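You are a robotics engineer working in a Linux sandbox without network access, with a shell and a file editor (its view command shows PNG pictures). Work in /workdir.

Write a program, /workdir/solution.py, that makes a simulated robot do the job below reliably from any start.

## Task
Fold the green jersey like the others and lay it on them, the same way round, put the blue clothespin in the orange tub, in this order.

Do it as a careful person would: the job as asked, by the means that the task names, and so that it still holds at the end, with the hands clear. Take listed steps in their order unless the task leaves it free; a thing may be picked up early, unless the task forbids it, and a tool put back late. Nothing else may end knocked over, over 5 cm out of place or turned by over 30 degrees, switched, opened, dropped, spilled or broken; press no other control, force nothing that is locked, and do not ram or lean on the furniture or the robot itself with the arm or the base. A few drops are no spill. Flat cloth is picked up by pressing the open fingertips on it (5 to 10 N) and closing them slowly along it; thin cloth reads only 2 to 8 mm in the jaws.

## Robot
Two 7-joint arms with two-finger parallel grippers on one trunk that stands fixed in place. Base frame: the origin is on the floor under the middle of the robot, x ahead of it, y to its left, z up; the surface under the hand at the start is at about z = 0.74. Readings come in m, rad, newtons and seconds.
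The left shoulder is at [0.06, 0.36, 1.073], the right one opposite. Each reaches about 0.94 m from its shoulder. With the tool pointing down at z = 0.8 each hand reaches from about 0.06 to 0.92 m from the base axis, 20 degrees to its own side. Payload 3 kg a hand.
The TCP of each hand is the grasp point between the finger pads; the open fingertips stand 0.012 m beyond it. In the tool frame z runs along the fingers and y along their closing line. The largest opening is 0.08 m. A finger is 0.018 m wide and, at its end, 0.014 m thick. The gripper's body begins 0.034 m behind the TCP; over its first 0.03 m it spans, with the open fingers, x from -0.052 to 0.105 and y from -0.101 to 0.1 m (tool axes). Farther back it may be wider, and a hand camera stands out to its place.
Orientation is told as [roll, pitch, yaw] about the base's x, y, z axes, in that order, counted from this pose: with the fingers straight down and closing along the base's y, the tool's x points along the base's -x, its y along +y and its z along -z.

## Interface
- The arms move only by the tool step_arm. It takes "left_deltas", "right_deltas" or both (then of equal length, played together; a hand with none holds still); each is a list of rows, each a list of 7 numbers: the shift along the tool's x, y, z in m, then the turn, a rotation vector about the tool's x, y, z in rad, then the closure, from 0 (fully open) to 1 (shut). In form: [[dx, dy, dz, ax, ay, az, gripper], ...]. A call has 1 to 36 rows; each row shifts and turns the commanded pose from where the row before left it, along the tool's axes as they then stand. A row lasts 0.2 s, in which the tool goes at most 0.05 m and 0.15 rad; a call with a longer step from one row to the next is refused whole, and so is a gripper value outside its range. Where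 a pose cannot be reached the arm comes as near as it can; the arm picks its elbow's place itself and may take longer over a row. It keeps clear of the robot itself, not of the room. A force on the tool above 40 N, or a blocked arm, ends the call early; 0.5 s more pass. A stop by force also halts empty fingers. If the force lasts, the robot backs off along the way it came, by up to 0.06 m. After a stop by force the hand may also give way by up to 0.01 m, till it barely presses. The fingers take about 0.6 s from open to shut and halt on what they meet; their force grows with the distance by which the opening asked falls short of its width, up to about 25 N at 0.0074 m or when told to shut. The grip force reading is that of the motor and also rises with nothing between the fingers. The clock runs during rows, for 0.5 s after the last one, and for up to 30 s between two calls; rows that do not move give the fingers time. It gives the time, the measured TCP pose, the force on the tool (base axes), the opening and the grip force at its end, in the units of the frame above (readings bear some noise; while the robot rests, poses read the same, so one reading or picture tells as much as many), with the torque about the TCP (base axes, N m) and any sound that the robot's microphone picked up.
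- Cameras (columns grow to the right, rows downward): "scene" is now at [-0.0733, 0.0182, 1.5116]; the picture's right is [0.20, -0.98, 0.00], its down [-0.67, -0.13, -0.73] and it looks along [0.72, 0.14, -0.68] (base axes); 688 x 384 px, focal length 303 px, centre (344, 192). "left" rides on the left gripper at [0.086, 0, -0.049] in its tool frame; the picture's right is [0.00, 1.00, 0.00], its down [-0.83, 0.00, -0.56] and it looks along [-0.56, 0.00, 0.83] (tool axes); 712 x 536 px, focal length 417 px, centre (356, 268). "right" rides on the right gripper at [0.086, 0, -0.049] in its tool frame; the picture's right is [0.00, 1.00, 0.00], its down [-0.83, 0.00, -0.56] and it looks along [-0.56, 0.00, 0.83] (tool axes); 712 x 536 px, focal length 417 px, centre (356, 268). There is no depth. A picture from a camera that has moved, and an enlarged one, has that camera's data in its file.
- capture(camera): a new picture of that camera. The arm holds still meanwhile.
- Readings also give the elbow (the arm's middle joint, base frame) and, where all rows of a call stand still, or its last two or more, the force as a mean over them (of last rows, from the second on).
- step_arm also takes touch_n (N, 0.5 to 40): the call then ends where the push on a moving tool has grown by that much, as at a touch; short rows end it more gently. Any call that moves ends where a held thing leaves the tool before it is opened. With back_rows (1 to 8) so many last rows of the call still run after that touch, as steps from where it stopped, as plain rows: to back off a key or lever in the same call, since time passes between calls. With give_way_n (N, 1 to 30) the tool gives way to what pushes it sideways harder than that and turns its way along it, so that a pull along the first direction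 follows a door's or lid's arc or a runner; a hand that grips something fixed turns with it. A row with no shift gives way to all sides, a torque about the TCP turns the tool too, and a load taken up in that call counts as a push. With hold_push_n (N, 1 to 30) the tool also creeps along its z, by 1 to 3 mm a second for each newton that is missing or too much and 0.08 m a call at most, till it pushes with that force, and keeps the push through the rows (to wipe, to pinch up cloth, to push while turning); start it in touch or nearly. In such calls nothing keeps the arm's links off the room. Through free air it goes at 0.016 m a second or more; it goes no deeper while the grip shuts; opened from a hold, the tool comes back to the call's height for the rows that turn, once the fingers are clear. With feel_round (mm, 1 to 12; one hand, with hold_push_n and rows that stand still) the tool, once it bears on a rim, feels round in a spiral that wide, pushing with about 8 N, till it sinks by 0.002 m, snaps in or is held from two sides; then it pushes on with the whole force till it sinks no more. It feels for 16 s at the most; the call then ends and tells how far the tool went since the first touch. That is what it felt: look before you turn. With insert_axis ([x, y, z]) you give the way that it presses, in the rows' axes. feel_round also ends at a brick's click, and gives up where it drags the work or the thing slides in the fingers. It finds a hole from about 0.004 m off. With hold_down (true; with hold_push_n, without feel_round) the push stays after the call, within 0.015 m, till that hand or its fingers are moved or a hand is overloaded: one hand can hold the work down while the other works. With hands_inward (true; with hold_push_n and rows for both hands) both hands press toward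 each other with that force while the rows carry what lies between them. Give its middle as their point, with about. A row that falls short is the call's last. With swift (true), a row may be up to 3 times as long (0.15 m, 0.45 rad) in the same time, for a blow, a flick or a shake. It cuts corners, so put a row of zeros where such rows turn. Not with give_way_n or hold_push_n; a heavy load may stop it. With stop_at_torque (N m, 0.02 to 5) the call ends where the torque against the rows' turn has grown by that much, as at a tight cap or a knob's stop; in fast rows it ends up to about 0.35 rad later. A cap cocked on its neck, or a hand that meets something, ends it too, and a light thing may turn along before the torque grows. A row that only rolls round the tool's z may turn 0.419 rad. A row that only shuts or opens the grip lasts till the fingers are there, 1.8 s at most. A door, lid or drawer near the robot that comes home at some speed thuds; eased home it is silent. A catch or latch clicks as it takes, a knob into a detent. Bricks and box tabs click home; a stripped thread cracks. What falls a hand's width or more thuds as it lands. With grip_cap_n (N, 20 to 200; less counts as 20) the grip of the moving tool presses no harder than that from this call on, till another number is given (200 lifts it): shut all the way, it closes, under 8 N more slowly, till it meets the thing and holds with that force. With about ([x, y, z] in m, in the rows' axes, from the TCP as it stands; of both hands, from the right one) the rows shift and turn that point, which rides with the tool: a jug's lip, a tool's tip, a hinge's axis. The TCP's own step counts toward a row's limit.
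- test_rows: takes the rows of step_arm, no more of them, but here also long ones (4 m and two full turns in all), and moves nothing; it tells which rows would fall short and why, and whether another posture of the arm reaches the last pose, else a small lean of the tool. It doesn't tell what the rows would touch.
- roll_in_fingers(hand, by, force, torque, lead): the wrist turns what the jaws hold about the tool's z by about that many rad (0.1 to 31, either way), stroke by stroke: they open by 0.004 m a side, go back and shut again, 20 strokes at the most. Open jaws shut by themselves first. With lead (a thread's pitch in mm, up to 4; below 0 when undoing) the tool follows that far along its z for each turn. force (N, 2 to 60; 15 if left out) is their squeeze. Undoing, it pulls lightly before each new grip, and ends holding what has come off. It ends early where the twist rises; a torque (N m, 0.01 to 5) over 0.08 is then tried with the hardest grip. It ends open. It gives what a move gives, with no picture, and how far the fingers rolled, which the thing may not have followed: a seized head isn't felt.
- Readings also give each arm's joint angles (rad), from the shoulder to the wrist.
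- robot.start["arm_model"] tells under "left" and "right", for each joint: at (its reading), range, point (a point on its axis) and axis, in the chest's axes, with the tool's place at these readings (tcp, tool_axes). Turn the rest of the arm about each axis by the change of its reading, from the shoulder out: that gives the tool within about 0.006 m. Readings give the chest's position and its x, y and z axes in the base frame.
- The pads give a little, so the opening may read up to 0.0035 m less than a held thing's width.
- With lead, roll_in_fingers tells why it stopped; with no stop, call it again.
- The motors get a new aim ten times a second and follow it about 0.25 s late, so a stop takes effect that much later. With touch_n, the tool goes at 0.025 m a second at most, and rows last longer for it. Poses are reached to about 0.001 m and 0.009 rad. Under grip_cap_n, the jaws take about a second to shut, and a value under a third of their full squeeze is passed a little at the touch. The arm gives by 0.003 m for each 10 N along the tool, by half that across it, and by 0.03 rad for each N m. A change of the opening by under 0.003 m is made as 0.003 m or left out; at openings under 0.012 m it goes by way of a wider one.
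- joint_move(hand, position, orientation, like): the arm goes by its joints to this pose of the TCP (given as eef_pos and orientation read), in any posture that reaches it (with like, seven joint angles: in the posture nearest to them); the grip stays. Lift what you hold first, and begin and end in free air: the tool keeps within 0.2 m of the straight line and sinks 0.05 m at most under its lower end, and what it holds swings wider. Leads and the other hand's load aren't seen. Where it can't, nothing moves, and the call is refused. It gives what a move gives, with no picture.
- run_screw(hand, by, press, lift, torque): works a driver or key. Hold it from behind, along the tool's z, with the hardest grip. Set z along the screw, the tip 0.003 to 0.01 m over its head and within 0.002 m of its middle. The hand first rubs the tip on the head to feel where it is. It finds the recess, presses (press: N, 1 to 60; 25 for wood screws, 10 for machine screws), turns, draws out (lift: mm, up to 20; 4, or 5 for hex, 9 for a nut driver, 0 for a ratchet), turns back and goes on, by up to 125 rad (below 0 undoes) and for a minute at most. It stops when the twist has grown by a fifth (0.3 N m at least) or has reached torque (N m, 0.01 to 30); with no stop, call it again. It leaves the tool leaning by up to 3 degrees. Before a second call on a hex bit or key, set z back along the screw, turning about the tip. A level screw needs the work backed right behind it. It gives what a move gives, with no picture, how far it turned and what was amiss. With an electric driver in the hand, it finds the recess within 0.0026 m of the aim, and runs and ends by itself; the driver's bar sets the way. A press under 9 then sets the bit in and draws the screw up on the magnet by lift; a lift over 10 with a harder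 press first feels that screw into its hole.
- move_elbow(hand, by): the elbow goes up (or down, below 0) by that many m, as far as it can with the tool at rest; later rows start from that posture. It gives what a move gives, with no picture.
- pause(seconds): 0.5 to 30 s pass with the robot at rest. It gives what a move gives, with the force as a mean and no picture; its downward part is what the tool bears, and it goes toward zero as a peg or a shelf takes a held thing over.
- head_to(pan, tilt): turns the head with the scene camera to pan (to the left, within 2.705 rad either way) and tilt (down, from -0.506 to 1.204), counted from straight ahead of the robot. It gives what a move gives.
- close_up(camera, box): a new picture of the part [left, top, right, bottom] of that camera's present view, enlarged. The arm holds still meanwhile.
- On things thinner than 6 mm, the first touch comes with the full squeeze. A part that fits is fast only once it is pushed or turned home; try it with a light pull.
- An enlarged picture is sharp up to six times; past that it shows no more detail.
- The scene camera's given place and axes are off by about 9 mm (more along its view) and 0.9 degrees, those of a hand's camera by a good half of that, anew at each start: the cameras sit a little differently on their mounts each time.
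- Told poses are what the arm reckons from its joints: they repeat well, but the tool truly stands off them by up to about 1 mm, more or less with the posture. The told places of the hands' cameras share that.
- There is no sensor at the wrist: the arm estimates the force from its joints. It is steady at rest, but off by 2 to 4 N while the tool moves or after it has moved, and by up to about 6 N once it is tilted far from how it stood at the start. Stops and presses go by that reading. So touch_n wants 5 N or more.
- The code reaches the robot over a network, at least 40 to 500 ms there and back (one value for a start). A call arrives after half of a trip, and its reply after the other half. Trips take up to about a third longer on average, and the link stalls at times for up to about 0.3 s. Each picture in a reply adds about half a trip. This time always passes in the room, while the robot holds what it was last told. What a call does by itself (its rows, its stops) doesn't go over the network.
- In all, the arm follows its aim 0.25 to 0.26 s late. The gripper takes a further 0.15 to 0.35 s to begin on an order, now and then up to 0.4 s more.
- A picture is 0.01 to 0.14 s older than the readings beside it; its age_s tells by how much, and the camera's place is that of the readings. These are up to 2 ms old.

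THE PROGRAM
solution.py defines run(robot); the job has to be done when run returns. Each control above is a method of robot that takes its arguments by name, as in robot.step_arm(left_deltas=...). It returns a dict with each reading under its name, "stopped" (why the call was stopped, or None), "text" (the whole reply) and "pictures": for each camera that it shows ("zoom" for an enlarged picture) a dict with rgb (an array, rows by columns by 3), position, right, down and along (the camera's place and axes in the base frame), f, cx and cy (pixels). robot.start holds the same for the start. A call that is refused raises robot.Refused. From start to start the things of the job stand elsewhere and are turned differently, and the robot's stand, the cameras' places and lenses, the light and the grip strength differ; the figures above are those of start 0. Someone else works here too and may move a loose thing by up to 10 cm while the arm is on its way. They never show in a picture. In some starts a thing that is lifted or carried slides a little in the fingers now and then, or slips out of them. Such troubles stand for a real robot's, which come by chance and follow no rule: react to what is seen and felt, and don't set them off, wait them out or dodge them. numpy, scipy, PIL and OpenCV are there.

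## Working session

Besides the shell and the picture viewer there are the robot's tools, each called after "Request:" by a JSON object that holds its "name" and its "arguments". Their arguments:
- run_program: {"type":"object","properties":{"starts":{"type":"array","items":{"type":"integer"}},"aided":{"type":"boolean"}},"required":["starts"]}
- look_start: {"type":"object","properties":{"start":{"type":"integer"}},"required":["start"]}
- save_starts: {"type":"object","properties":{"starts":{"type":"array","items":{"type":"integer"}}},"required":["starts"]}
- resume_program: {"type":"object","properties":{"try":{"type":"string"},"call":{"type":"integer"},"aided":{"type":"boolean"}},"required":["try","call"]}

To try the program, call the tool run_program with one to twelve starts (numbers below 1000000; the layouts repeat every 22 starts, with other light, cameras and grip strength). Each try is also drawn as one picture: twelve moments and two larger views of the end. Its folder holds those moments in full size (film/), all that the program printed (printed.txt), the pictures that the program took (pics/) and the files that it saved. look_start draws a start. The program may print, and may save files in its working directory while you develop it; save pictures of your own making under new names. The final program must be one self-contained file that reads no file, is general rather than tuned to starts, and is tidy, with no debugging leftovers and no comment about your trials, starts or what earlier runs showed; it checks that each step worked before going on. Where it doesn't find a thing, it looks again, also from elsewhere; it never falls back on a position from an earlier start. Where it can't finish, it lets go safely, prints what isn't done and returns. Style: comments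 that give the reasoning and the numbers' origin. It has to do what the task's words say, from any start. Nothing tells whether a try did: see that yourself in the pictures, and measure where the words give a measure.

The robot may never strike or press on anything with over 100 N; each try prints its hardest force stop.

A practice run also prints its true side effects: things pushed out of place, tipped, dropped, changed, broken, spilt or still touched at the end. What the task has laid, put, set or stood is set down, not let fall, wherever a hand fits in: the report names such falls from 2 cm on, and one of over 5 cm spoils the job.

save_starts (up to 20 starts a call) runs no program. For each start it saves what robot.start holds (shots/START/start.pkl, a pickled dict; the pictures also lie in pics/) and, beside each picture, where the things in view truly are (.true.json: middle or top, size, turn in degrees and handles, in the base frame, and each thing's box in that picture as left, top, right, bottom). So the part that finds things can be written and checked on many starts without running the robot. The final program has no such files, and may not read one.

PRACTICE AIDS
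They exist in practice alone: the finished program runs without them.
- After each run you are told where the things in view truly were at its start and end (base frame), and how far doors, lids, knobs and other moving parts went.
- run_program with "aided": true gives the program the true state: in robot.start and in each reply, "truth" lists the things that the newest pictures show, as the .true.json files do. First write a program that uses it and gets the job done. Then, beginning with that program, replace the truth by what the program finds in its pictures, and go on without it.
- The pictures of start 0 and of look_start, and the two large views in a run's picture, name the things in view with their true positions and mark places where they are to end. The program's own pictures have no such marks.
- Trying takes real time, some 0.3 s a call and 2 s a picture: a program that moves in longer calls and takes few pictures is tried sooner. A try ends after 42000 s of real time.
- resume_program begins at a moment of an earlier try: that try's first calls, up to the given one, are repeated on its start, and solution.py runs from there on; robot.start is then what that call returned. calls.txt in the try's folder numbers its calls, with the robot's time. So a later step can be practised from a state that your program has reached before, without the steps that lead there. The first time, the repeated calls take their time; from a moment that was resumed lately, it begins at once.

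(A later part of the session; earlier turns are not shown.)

View /workdir/view/m.png

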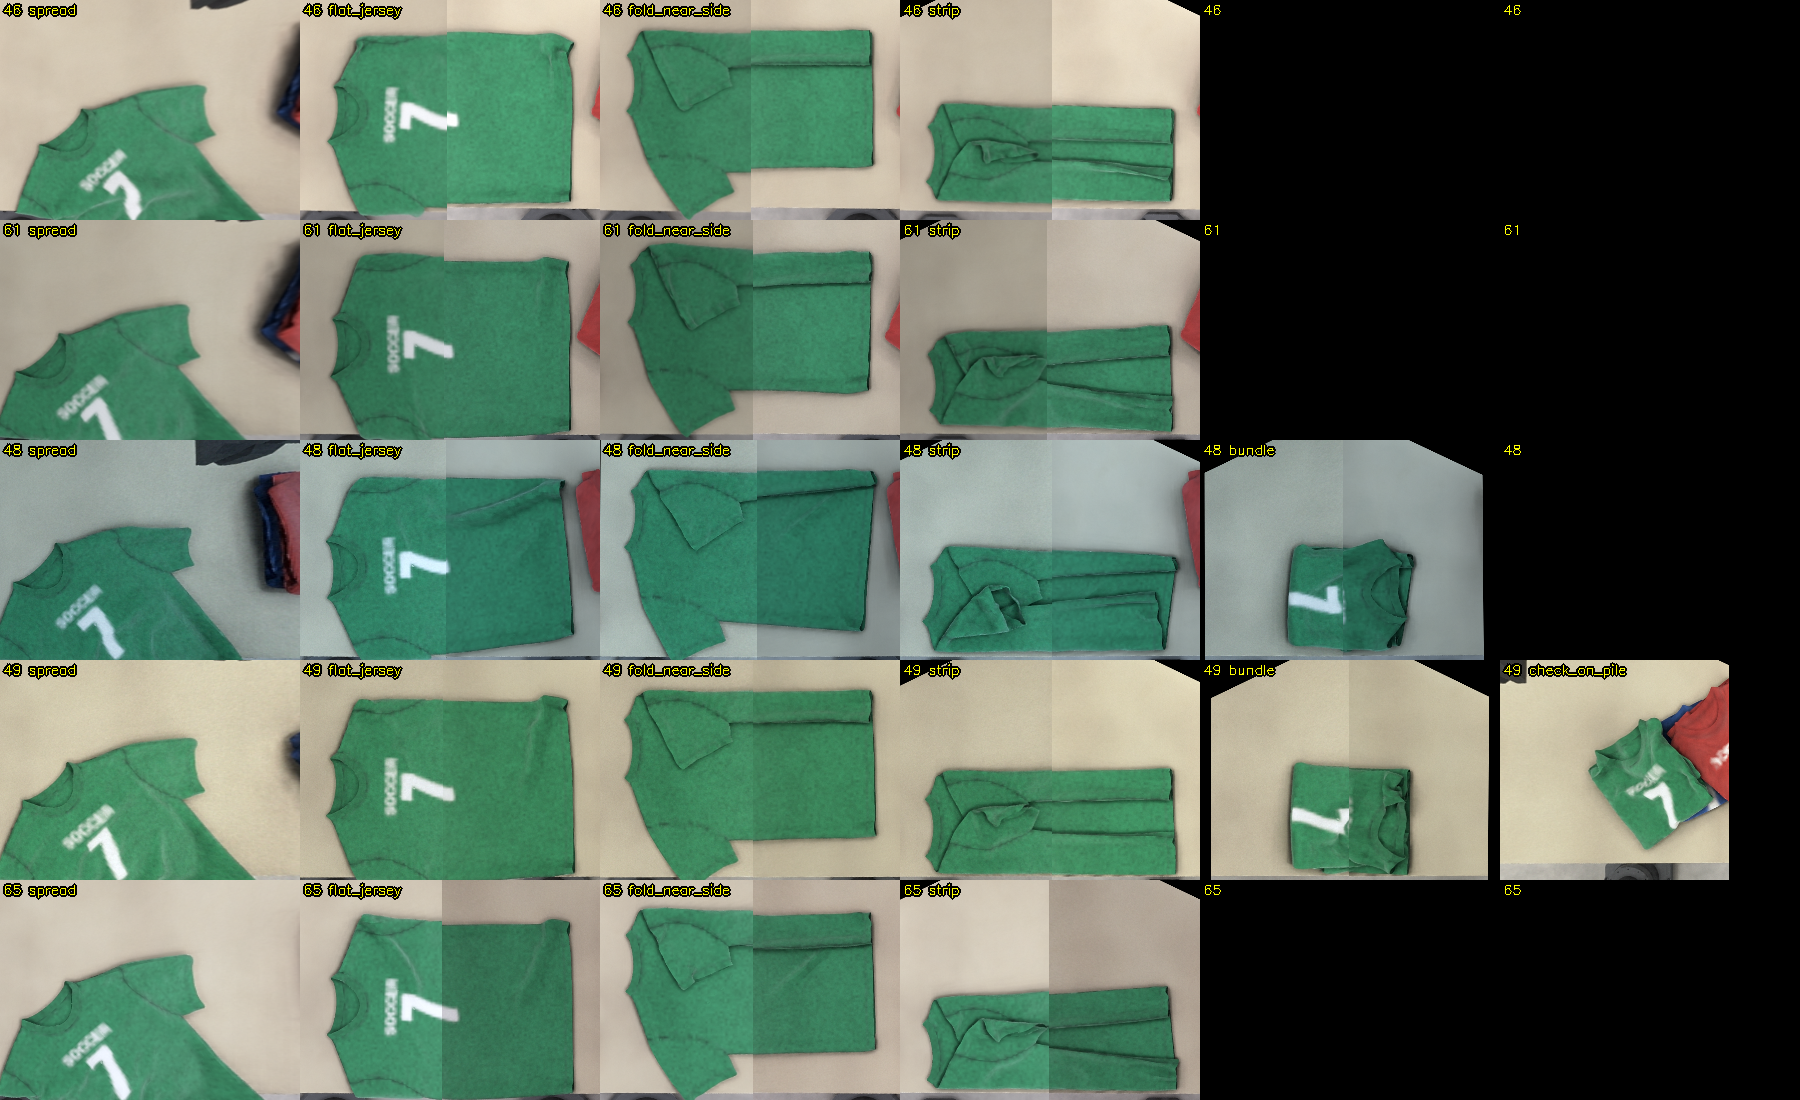

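```bash
cd /workdir; ls; wc -l src/*.py; cat src/a_base.py
```

```text
__pycache__
exp6.py
fake
lib.py
make.sh
pics
runs
shots
solution.py
src
start0
tools
view
  512 src/a_base.py
  671 src/b_job.py
   65 src/c_dev.py
   11 src/d_air.py
   51 src/e_var.py
    4 src/x.py
 1314 total
"""Fold the green jersey, lay it on the pile, then put the blue clothespin in the orange tub.

The jersey is hung up by a tip, spread by two corners and laid flat across the table, collar to
the left. Both sides are folded onto its back and the collar is folded down to the hem. Only the
right hand reaches the pile, and a bundle that hangs from one hand falls into pleats, so the
bundle is slid up onto the pile. Every step is planned from a new picture and checked by the
next one. Lengths are in m and angles in degrees, in the base frame.
"""
from collections import namedtuple
from itertools import zip_longest

import cv2
import numpy as np
from scipy.optimize import least_squares
from scipy.spatial import cKDTree
from scipy.spatial.transform import Rotation

HANDS = ('left', 'right')
SIDE = {'left': 1, 'right': -1}

# From the robot's description.
TABLE = 0.74
SHOULDER = {hand: np.array([0.06, 0.36 * SIDE[hand], 1.073]) for hand in HANDS}
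DOWN = np.diag([-1.0, 1.0, -1.0])       # the tool's axes at orientation zero
OPEN = 0.08
ROW_SHIFT, ROW_TURN, MOST_ROWS = 0.048, 0.145, 36

# Measured on the things themselves.
PILE_TOP = TABLE + 0.041
HEAP_TOP = TABLE + 0.08
TUB_SIZE, TUB_TOP, TUB_WALL = (0.125, 0.100), TABLE + 0.04, 0.007
PIN_SIZE, PIN_TOP = (0.076, 0.018), TABLE + 0.016
# One half of the flat jersey's outline, as (across, from the hem up).
HEM_CORNER, ARMPIT = (0.172, 0.0), (0.178, 0.27)
CUFF_LOW, CUFF_TOP = (0.222, 0.262), (0.277, 0.343)
SEAM, COLLAR, NECK = (0.16, 0.433), (0.06, 0.478), (0.0, 0.46)
SHOULDER_HOLD = (0.172, 0.424)          # where the line of the side seam meets the shoulder


class Setback(Exception):
    """A step did not give what it should."""


def require(condition, complaint):
    if not condition:
        raise Setback(complaint)


# ---------------------------------------------------------------------------- plane geometry

def heading(degrees):
    return np.array([np.cos(np.radians(degrees)), np.sin(np.radians(degrees))])


def angle(vector):
    return np.degrees(np.arctan2(vector[1], vector[0]))


def wrap(degrees, middle=0.0, period=360.0):
    return (degrees - middle + period / 2) % period - period / 2 + middle


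def distance(a, b):
    return np.linalg.norm(np.subtract(a, b), axis=-1)


def polyline(corners, spacing=0.004):
    corners = np.asarray(corners, float)
    return np.concatenate([np.linspace(a, b, int(distance(a, b) / spacing) + 2)
                           for a, b in zip(corners, corners[1:])])


def mirrored(point):
    return -point[0], point[1]


class Frame:
    """Axes on the table: v runs along the heading yaw, u to the right of it."""

    def __init__(self, origin, yaw, size=None):
        self.origin, self.yaw, self.size = np.array(origin, float), float(yaw), size
        self.axes = np.array([heading(yaw - 90), heading(yaw)])

    def world(self, uv):
        return self.origin + np.asarray(uv, float) @ self.axes

    def local(self, xy):
        return (np.asarray(xy, float) - self.origin) @ self.axes.T

    def corners(self):
        return self.world(np.array([[-1, -1], [1, -1], [1, 1], [-1, 1]]) * self.size / 2)

    def clearance(self, xy):
        """How far points lie outside the rectangle of this size about the origin."""
        return np.linalg.norm(np.maximum(abs(self.local(xy)) - self.size / 2, 0), axis=-1)


def rectangle(points):
    """The smallest rectangle round the points, with v along its longer sides."""
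    middle, (a, b), yaw = cv2.minAreaRect(np.float32(points) * 1000)
    return Frame(np.array(middle) / 1000, yaw if a > b else yaw + 90, np.sort([a, b]) / 1000)


# ---------------------------------------------------------------------------- the arms

def posture(yaw, tilt=0.0, toward=None):
    """The tool turned by yaw about the vertical, then leaning by tilt toward a heading.

    The jaws close square to the heading yaw. The camera rides behind the fingers and looks
    forward along that heading.
    """
    return np.r_[yaw, tilt * heading(yaw if toward is None else toward)]


def lean(pose):
    return Rotation.from_rotvec(np.radians([pose[2], -pose[1], 0.0]))


def tool_axes(pose):
    return (lean(pose) * Rotation.from_euler('z', pose[0], degrees=True)).as_matrix() @ DOWN


def bearing(hand, at):
    return angle(np.subtract(at[:2], SHOULDER[hand][:2]))


def middle_yaw(hand, at):
    """By the arm model the last joint turns the hand 164 degrees either way from this yaw."""
    return bearing(hand, at) - 45 * SIDE[hand]


def within_turn(hand, at, yaw):
    """The nearest yaw that keeps a little clear of the ends of the last joint."""
    return np.clip(yaw, middle_yaw(hand, at) - 159, middle_yaw(hand, at) + 159)


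def in_reach(hand, at, pose):
    """By the arm model the wrist sits 0.207 m up the tool and 0.088 m off its axis, and the
    elbow is nearly straight when the wrist is 0.70 m from the shoulder."""
    z = tool_axes(pose)[:, 2]
    back = SHOULDER[hand] - (np.asarray(at) - 0.207 * z)
    return np.hypot(back @ z, np.linalg.norm(back - (back @ z) * z) - 0.088) < 0.70


def reaching(hand, at, yaw, tilt=0.0):
    """The posture with the least lean away from the shoulder that reaches this point."""
    poses = [posture(yaw, t, bearing(hand, at)) for t in np.arange(tilt, 70, 2.0)]
    return next((pose for pose in poses if in_reach(hand, at, pose)), poses[-1])


def gripping(hand, at, yaw, slack=0.0, upright=15):
    """A posture to grip at this point with the jaws level and closing square to yaw, give or
    take slack; None where the arm is too short.

    Level jaws may lean only along their heading. Past upright degrees the camera would come down
    on the work, so the hand is then turned round.
    """
    outward = bearing(hand, at)
    yaw = wrap(yaw, outward, 180)
    for give in np.linspace(0, slack, 4):
        toward = yaw + np.clip(outward - yaw, -give, give)
        for tilt in range(0, 37 if give == slack else upright + 1, 3):
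            pose = posture(toward, tilt)
            if all(in_reach(hand, np.add(at, [0, 0, up]), pose) for up in (0, 0.05)):
                if tilt <= upright:
                    return pose
                round_about = toward - 180 * SIDE[hand]
                if within_turn(hand, at, round_about) == round_about:
                    return posture(round_about, tilt, toward)
    return None


def tip_depth(pose):
    """How far the lowest edge of the fingertips (0.018 m wide) lies under the TCP."""
    tilt = np.radians(np.hypot(*pose[1:]))
    return 0.012 * np.cos(tilt) + 0.009 * np.sin(tilt)


def body_depth(pose):
    """How far the lowest corner of the gripper's body lies under the TCP."""
    corners = np.array([[-0.052, -0.1, -0.034], [-0.052, 0.1, -0.034], [0.03, -0.1, -0.034],
                        [0.03, 0.1, -0.034], [0.105, -0.03, -0.034], [0.105, 0.03, -0.034]])
    return -(corners @ tool_axes(pose)[2]).min()


# A waypoint: place, posture, opening (None keeps each as it is) and the least number of rows.
To = namedtuple('To', 'at pose gap rows', defaults=(None, None, None, 1))


class Arms:
    def __init__(self, robot):
        self.robot = robot
        self.readings = robot.start
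        self.asked = {hand: self.gap(hand) for hand in HANDS}
        self.aim = {}       # rows count from the commanded place, which a pressing hand is not at

    def at(self, hand):
        return np.array(self.readings[hand + '_eef_pos'])

    def gap(self, hand):
        return self.readings[hand + '_finger_gap']

    def holds(self, hand):
        """Empty jaws shut to zero; a single layer of cloth keeps them 0.0015 m apart."""
        return self.asked[hand] == 0 and self.gap(hand) > 0.0008

    def pose(self, hand):
        """The present posture, with yaw counted within the range of the last joint."""
        turn = Rotation.from_euler('xyz', self.readings[hand + '_orientation'])
        z = turn.apply([0, 0, -1])
        pose = posture(0, np.degrees(np.arccos(np.clip(-z[2], -1, 1))), angle(z))
        yaw = angle((lean(pose).inv() * turn).apply([1, 0, 0]))
        pose[0] = wrap(yaw, middle_yaw(hand, self.at(hand)))
        return pose

    def rows(self, ways):
        """Rows that lead the hands, in step, through their waypoints."""
        now = {hand: np.r_[self.aim.get(hand, self.at(hand)), self.pose(hand), self.asked[hand]]
               for hand in ways}
        rows = {hand: [] for hand in ways}
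        for legs in zip_longest(*ways.values(), fillvalue=To()):
            goals, count = {}, max(leg.rows for leg in legs)
            for hand, leg in zip(ways, legs):
                goal = goals[hand] = now[hand].copy()
                for part, value in ((slice(0, 3), leg.at), (slice(3, 6), leg.pose), (6, leg.gap)):
                    if value is not None:
                        goal[part] = value
                way = Rotation.from_matrix([tool_axes(p) for p in
                                            np.linspace(now[hand][3:6], goal[3:6], 9)])
                turn = 8 * (way[:-1].inv() * way[1:]).magnitude().max()
                shift = distance(goal[:3], now[hand][:3])
                count = max(count, int(np.ceil(max(shift / ROW_SHIFT, turn / ROW_TURN))))
            for hand in ways:
                steps = np.linspace(now[hand], goals[hand], count + 1)
                for a, b in zip(steps, steps[1:]):
                    axes = tool_axes(a[3:6])
                    turn = Rotation.from_matrix(axes.T @ tool_axes(b[3:6])).as_rotvec()
                    closure = np.clip(1 - b[6] / OPEN, 0, 1)
                    rows[hand].append(np.r_[axes.T @ (b[:3] - a[:3]), turn, closure].tolist())
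            now = goals
        return rows, now

    def move(self, ways, **options):
        """Moves the hands, and checks that they arrived and still hold what they held."""
        rows, goals = self.rows(ways)
        carrying = [hand for hand in ways if self.holds(hand)
                    and all(row[6] == 1 for row in rows[hand])]
        for first in range(0, len(next(iter(rows.values()))), MOST_ROWS):
            part = {hand + '_deltas': rows[hand][first:first + MOST_ROWS] for hand in ways}
            self.readings = self.robot.step_arm(**part, **options)
            if self.readings['stopped']:
                break
        stopped = self.readings['stopped']
        for hand, goal in goals.items():
            self.aim.pop(hand, None)
            if not stopped:
                self.asked[hand] = goal[6]
                if 0.002 < self.at(hand)[2] - goal[2] and distance(self.at(hand), goal[:3]) < 0.01:
                    self.aim[hand] = goal[:3]
            elif hand not in carrying:
                self.asked[hand] = self.gap(hand)
        for hand in carrying:
            if not self.holds(hand):
                raise Setback(f'the {hand} hand lost what it held')
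        if stopped and 'touch_n' not in options:
            raise Setback(f'the move was stopped: {stopped}')
        for hand, goal in goals.items():
            if not stopped and distance(self.at(hand), goal[:3]) > 0.03:
                raise Setback(f'the {hand} hand fell short of its aim')
        return stopped

    def pinch(self, spots, opening=0.04, least=0.0026, thick=0.0):
        """Pinches up cloth at spots {hand: (xy, posture)}.

        Fingertips aimed 0.0015 m into the table press with 8 to 10 N through the arm's give.
        Front and back of the jersey together read 0.003 m or more; a hand that reads less has
        only the upper layer and tries again, wider and harder.
        """
        for again in range(3):
            ways = {}
            for hand, (xy, pose) in spots.items():
                z = TABLE + thick - 0.0015 - 0.001 * again + tip_depth(pose)
                ways[hand] = [To([*xy, z + 0.06], pose, opening + 0.008 * again),
                              To([*xy, z + 0.012], rows=2), To([*xy, z], rows=2), To(gap=0, rows=3)]
            self.move(ways)
            spots = {hand: spot for hand, spot in spots.items() if self.gap(hand) < least}
            if not spots:
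                return
            self.release(spots)
        raise Setback('the cloth could not be pinched up')

    def release(self, hands, opening=0.03):
        self.move({hand: [To(gap=opening), To(self.at(hand) + [0, 0, 0.06], rows=2)]
                   for hand in hands})

    def picture(self, camera, box=None):
        if box is None:
            return dict(self.robot.capture(camera=camera)['pictures'][camera])
        return dict(self.robot.close_up(camera=camera, box=box)['pictures']['zoom'])

    def look(self, hand, xy, yaw, height=0.31):
        """A picture of a place on the table. The camera sees from straight under itself forward,
        so the hand stops a little short of the place; it faces one that it cannot get over."""
        at = [*(xy - 0.3 * height * heading(yaw)), TABLE + height]
        if not in_reach(hand, at, posture(yaw, 8, bearing(hand, at))):
            yaw = bearing(hand, xy)
            at[:2] = xy - 0.3 * height * heading(yaw)
        self.move({hand: [To(at, reaching(hand, at, yaw), OPEN)]})
        return self.picture(hand)

    def rest(self, hands=HANDS):
        """High and to the side, where the scene camera sees the table under the hands."""
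        self.move({hand: [To([*self.at(hand)[:2], max(self.at(hand)[2], 0.92)]),
                          To([0.55, 0.40 * SIDE[hand], 1.17], posture(0), OPEN)] for hand in hands})


# ---------------------------------------------------------------------------- seeing

# Hue from, hue to, and least saturation (of 255). The bare table stays under 65.
COLOURS = {'green': (115, 180, 75), 'red': (335, 370, 80), 'orange': (8, 30, 125),
           'yellow': (32, 62, 125), 'blue': (200, 240, 95)}
# Pictures are redrawn as maps of the table: rows run toward the robot, columns to its right.
CELL, MAP_CORNER, MAP_SHAPE = 0.002, np.array([1.10, 0.80]), (370, 1000)


def coloured(picture, colour):
    low, high, saturation = COLOURS[colour]
    hsv = cv2.cvtColor(cv2.GaussianBlur(np.ascontiguousarray(picture['rgb']), (3, 3), 0),
                       cv2.COLOR_RGB2HSV_FULL)
    return (((hsv[..., 0] * (360 / 256) - low) % 360 < high - low)
            & (hsv[..., 1] > saturation) & (hsv[..., 2] > 20))


def intrinsics(picture):
    """The matrix from directions in the base frame to homogeneous pixels."""
    f = picture['f']
    return (np.array([[f, 0, picture['cx']], [0, f, picture['cy']], [0, 0, 1]])
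            @ np.array([picture['right'], picture['down'], picture['along']]))


def pixel(picture, point):
    u, v, w = intrinsics(picture) @ (np.asarray(point) - picture['position'])
    return np.array([u / w, v / w])


def sight(picture, pixels, axis, level):
    """Where the pixels' lines of sight meet the plane on which one coordinate has this level."""
    rays = np.c_[pixels, np.ones(len(pixels))] @ np.linalg.inv(intrinsics(picture)).T
    eye = np.asarray(picture['position'])
    return eye + rays * (level - eye[axis]) / rays[:, axis:axis + 1]


def redraw(picture, image, z):
    """An image from this camera as a map of the level plane at height z."""
    corner = np.r_[MAP_CORNER, z] - picture['position']
    matrix = intrinsics(picture) @ np.c_[[0, -CELL, 0], [-CELL, 0, 0], corner]
    drawn = cv2.warpPerspective(image, matrix, MAP_SHAPE[::-1],
                                flags=cv2.INTER_LINEAR | cv2.WARP_INVERSE_MAP)
    rows, columns = np.ogrid[:MAP_SHAPE[0], :MAP_SHAPE[1]]
    drawn[matrix[2, 0] * columns + matrix[2, 1] * rows + matrix[2, 2] < 0.01] = 0
    return drawn


def footprint(picture, colour, *heights):
    """A map of where a thing of this colour stands. Seen aslant, a thick thing hides the table
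    behind it; what it covers at all of its heights is its true footprint."""
    mask = np.uint8(coloured(picture, colour)) * 255
    return np.all([redraw(picture, mask, z) > 127 for z in heights], axis=0)


def places(mask):
    return MAP_CORNER - CELL * np.argwhere(mask)


def cells(xy):
    return np.clip(np.int32(np.round((MAP_CORNER - xy) / CELL)), 0, np.subtract(MAP_SHAPE, 1))


def outlines(mask):
    """The outer outlines of a map's patches, the largest first."""
    mask = cv2.morphologyEx(np.uint8(mask), cv2.MORPH_CLOSE, np.ones((3, 3)))
    mask = cv2.morphologyEx(mask, cv2.MORPH_OPEN, np.ones((3, 3)))
    found = cv2.findContours(mask, cv2.RETR_EXTERNAL, cv2.CHAIN_APPROX_NONE)[0]
    return [MAP_CORNER - CELL * contour[:, 0, ::-1]
            for contour in sorted(found, key=cv2.contourArea, reverse=True)]


def area(outline):
    return cv2.contourArea(np.float32(outline))


def enclosed(outline):
    """The map of all that lies within an outline."""
    corners = np.ascontiguousarray(cells(outline)[:, ::-1], np.int32)
    return cv2.fillPoly(np.zeros(MAP_SHAPE, np.uint8), [corners], 1) > 0


def lettering(mask, outline):
    """The places of the white print: the holes in a jersey's patch of colour."""
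    holes = np.uint8(enclosed(outline) & ~mask)
    return places(cv2.morphologyEx(holes, cv2.MORPH_OPEN, np.ones((3, 3))))


def collar_way(mask, folded):
    """Of a folded jersey's four headings, the one toward its collar: the white number lies in
    the middle of the opposite half. None where no number shows."""
    patch = np.mgrid[-0.03:0.03:0.003, -0.095:-0.03:0.003].reshape(2, -1).T
    white = {}
    for yaw in folded.yaw + np.arange(0, 360, 90):
        rows, columns = cells(Frame(folded.origin, yaw).world(patch)).T
        white[wrap(yaw)] = 1 - mask[rows, columns].mean()
    second, most = sorted(white, key=white.get)[-2:]
    return most if white[most] > 0.1 and white[most] > 1.5 * white[second] else None


def hull(outline):
    corners = cv2.convexHull(np.float32(outline))[:, 0]
    return polyline([*corners, corners[0]], CELL)


def find_pile(picture):
    """The top jersey of the pile, with v toward its collar."""
    mask = footprint(picture, 'red', PILE_TOP - 0.005, PILE_TOP - 0.012)
    for outline in map(hull, outlines(mask)[:1]):
        pile = rectangle(outline)
        if pile.size[0] > 0.18 and pile.size[1] < 0.29 and area(outline) > 0.8 * pile.size.prod():
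            yaw = collar_way(mask, pile)
            if yaw is not None:
                return squared(outline, yaw)
    return None


def find_thing(picture, colour, size, top, near, within, avoid=None):
    """The patch of this colour and about this size (length, width) that is nearest to a place."""
    found = [rectangle(outline) for outline in
             outlines(footprint(picture, colour, top, (TABLE + top) / 2))[:12]]
    found = [thing for thing in found
             if abs(thing.size[1] - size[0]) < 0.028 and abs(thing.size[0] - size[1]) < 0.022
             and distance(thing.origin, near) < within
             and (avoid is None or avoid.clearance(thing.origin) > 0.05)]
    return min(found, key=lambda thing: distance(thing.origin, near), default=None)


def table_edge(picture, start, axis, way):
    """The first sharp change of colour on the way from start along x or y, as the median over a
    band 0.5 m broad. The coloured things on the table and their shadows do not count."""
    rgb = np.ascontiguousarray(picture['rgb'])
    things = np.any([footprint(picture, colour, TABLE) for colour in ('green', 'red')], axis=0)
    bare = cv2.dilate(np.uint8(things), np.ones((17, 17))) == 0
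    seen = redraw(picture, np.full_like(rgb[..., 0], 255), TABLE) == 255
    cell, half = cells(start), int(0.25 / CELL)
    band = np.s_[cell[axis]::-way, max(cell[1 - axis] - half, 0):cell[1 - axis] + half]
    image, bare, seen = (np.moveaxis(layer, axis, 0)[band] for layer in
                         (np.log(redraw(picture, rgb, TABLE) + 10.0), bare, seen))
    change = np.ma.array(np.linalg.norm(image[6:] - image[:-6], axis=2) * bare[3:-3],
                         mask=~(seen[6:] & seen[:-6]))
    steps = np.ma.median(change, axis=1).filled(0) * (change.count(axis=1) > half)
    sharp = np.flatnonzero(steps > max(0.12, 3 * np.median(steps)))
    if not len(sharp):
        return None
    peak = steps[sharp[0]:sharp[0] + 8] ** 2
    return start[axis] + way * CELL * (3 + sharp[0] + peak @ np.arange(len(peak)) / peak.sum())


def match(shape, outline, guesses, front):
    """Lays a shape on an outline. Gives its frame and the share of it that lies within 0.01 m of
    the outline; what would hang over the table's front edge does not count."""
    tree = cKDTree(outline)

    def misses(x):
        points = Frame(x[:2], x[2] * 300).world(shape)      # a degree is worth 0.003 m
        return np.where(points[:, 0] > front + 0.008, tree.query(points)[0], 0.006)

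    fits = []
    for guess in guesses:
        x = np.r_[guess.origin, guess.yaw / 300]
        for scale in (0.02, 0.005):
            x = least_squares(misses, x, loss='cauchy', f_scale=scale, diff_step=1e-3,
                              max_nfev=25).x
        frame = Frame(x[:2], x[2] * 300)
        seen = frame.world(shape)[:, 0] > front + 0.008
        fits.append((frame, np.sum(misses(x)[seen] < 0.01) / max(seen.sum(), 0.6 * len(shape))))
    return max(fits, key=lambda fit: fit[1])


def crossings(uv, axis, level):
    """The least and greatest other coordinate where an outline crosses a line."""
    off = abs(uv[:, axis] - level)
    along = uv[off < off.min() + 0.003, 1 - axis]
    return along.min(), along.max()


def edge_line(uv, side, low, high):
    """Slope and offset of u over v along one long side of an outline."""
    v = np.linspace(low, high, 25)
    u = np.array([crossings(uv, 1, level)[side > 0] for level in v])
    slope = np.median((u[12:] - u[:13]) / (v[12:] - v[:13]))
    return slope, np.median(u - slope * v)


def squared(outline, yaw):
    """The rectangle that an outline's four sides keep to, with v near this heading."""
    rough = rectangle(outline)
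    frame = Frame(rough.origin, wrap(rough.yaw, yaw, 90))
    slopes = [edge_line(frame.local(outline), side, -0.09, 0.08)[0] for side in (-1, 1)]
    frame = Frame(rough.origin, frame.yaw - np.degrees(np.mean(slopes)))
    uv = frame.local(outline)
    left, right = np.median([crossings(uv, 1, v) for v in np.linspace(-0.09, 0.08, 18)], axis=0)
    ends = np.array([crossings(uv, 0, u) for u in np.linspace(-0.08, 0.08, 17)])
    low, high = np.median(ends[:, 0]), np.percentile(ends[:, 1], 80)
    return Frame(frame.world(((left + right) / 2, (low + high) / 2)), frame.yaw,
                 np.array([right - left, high - low]))
```

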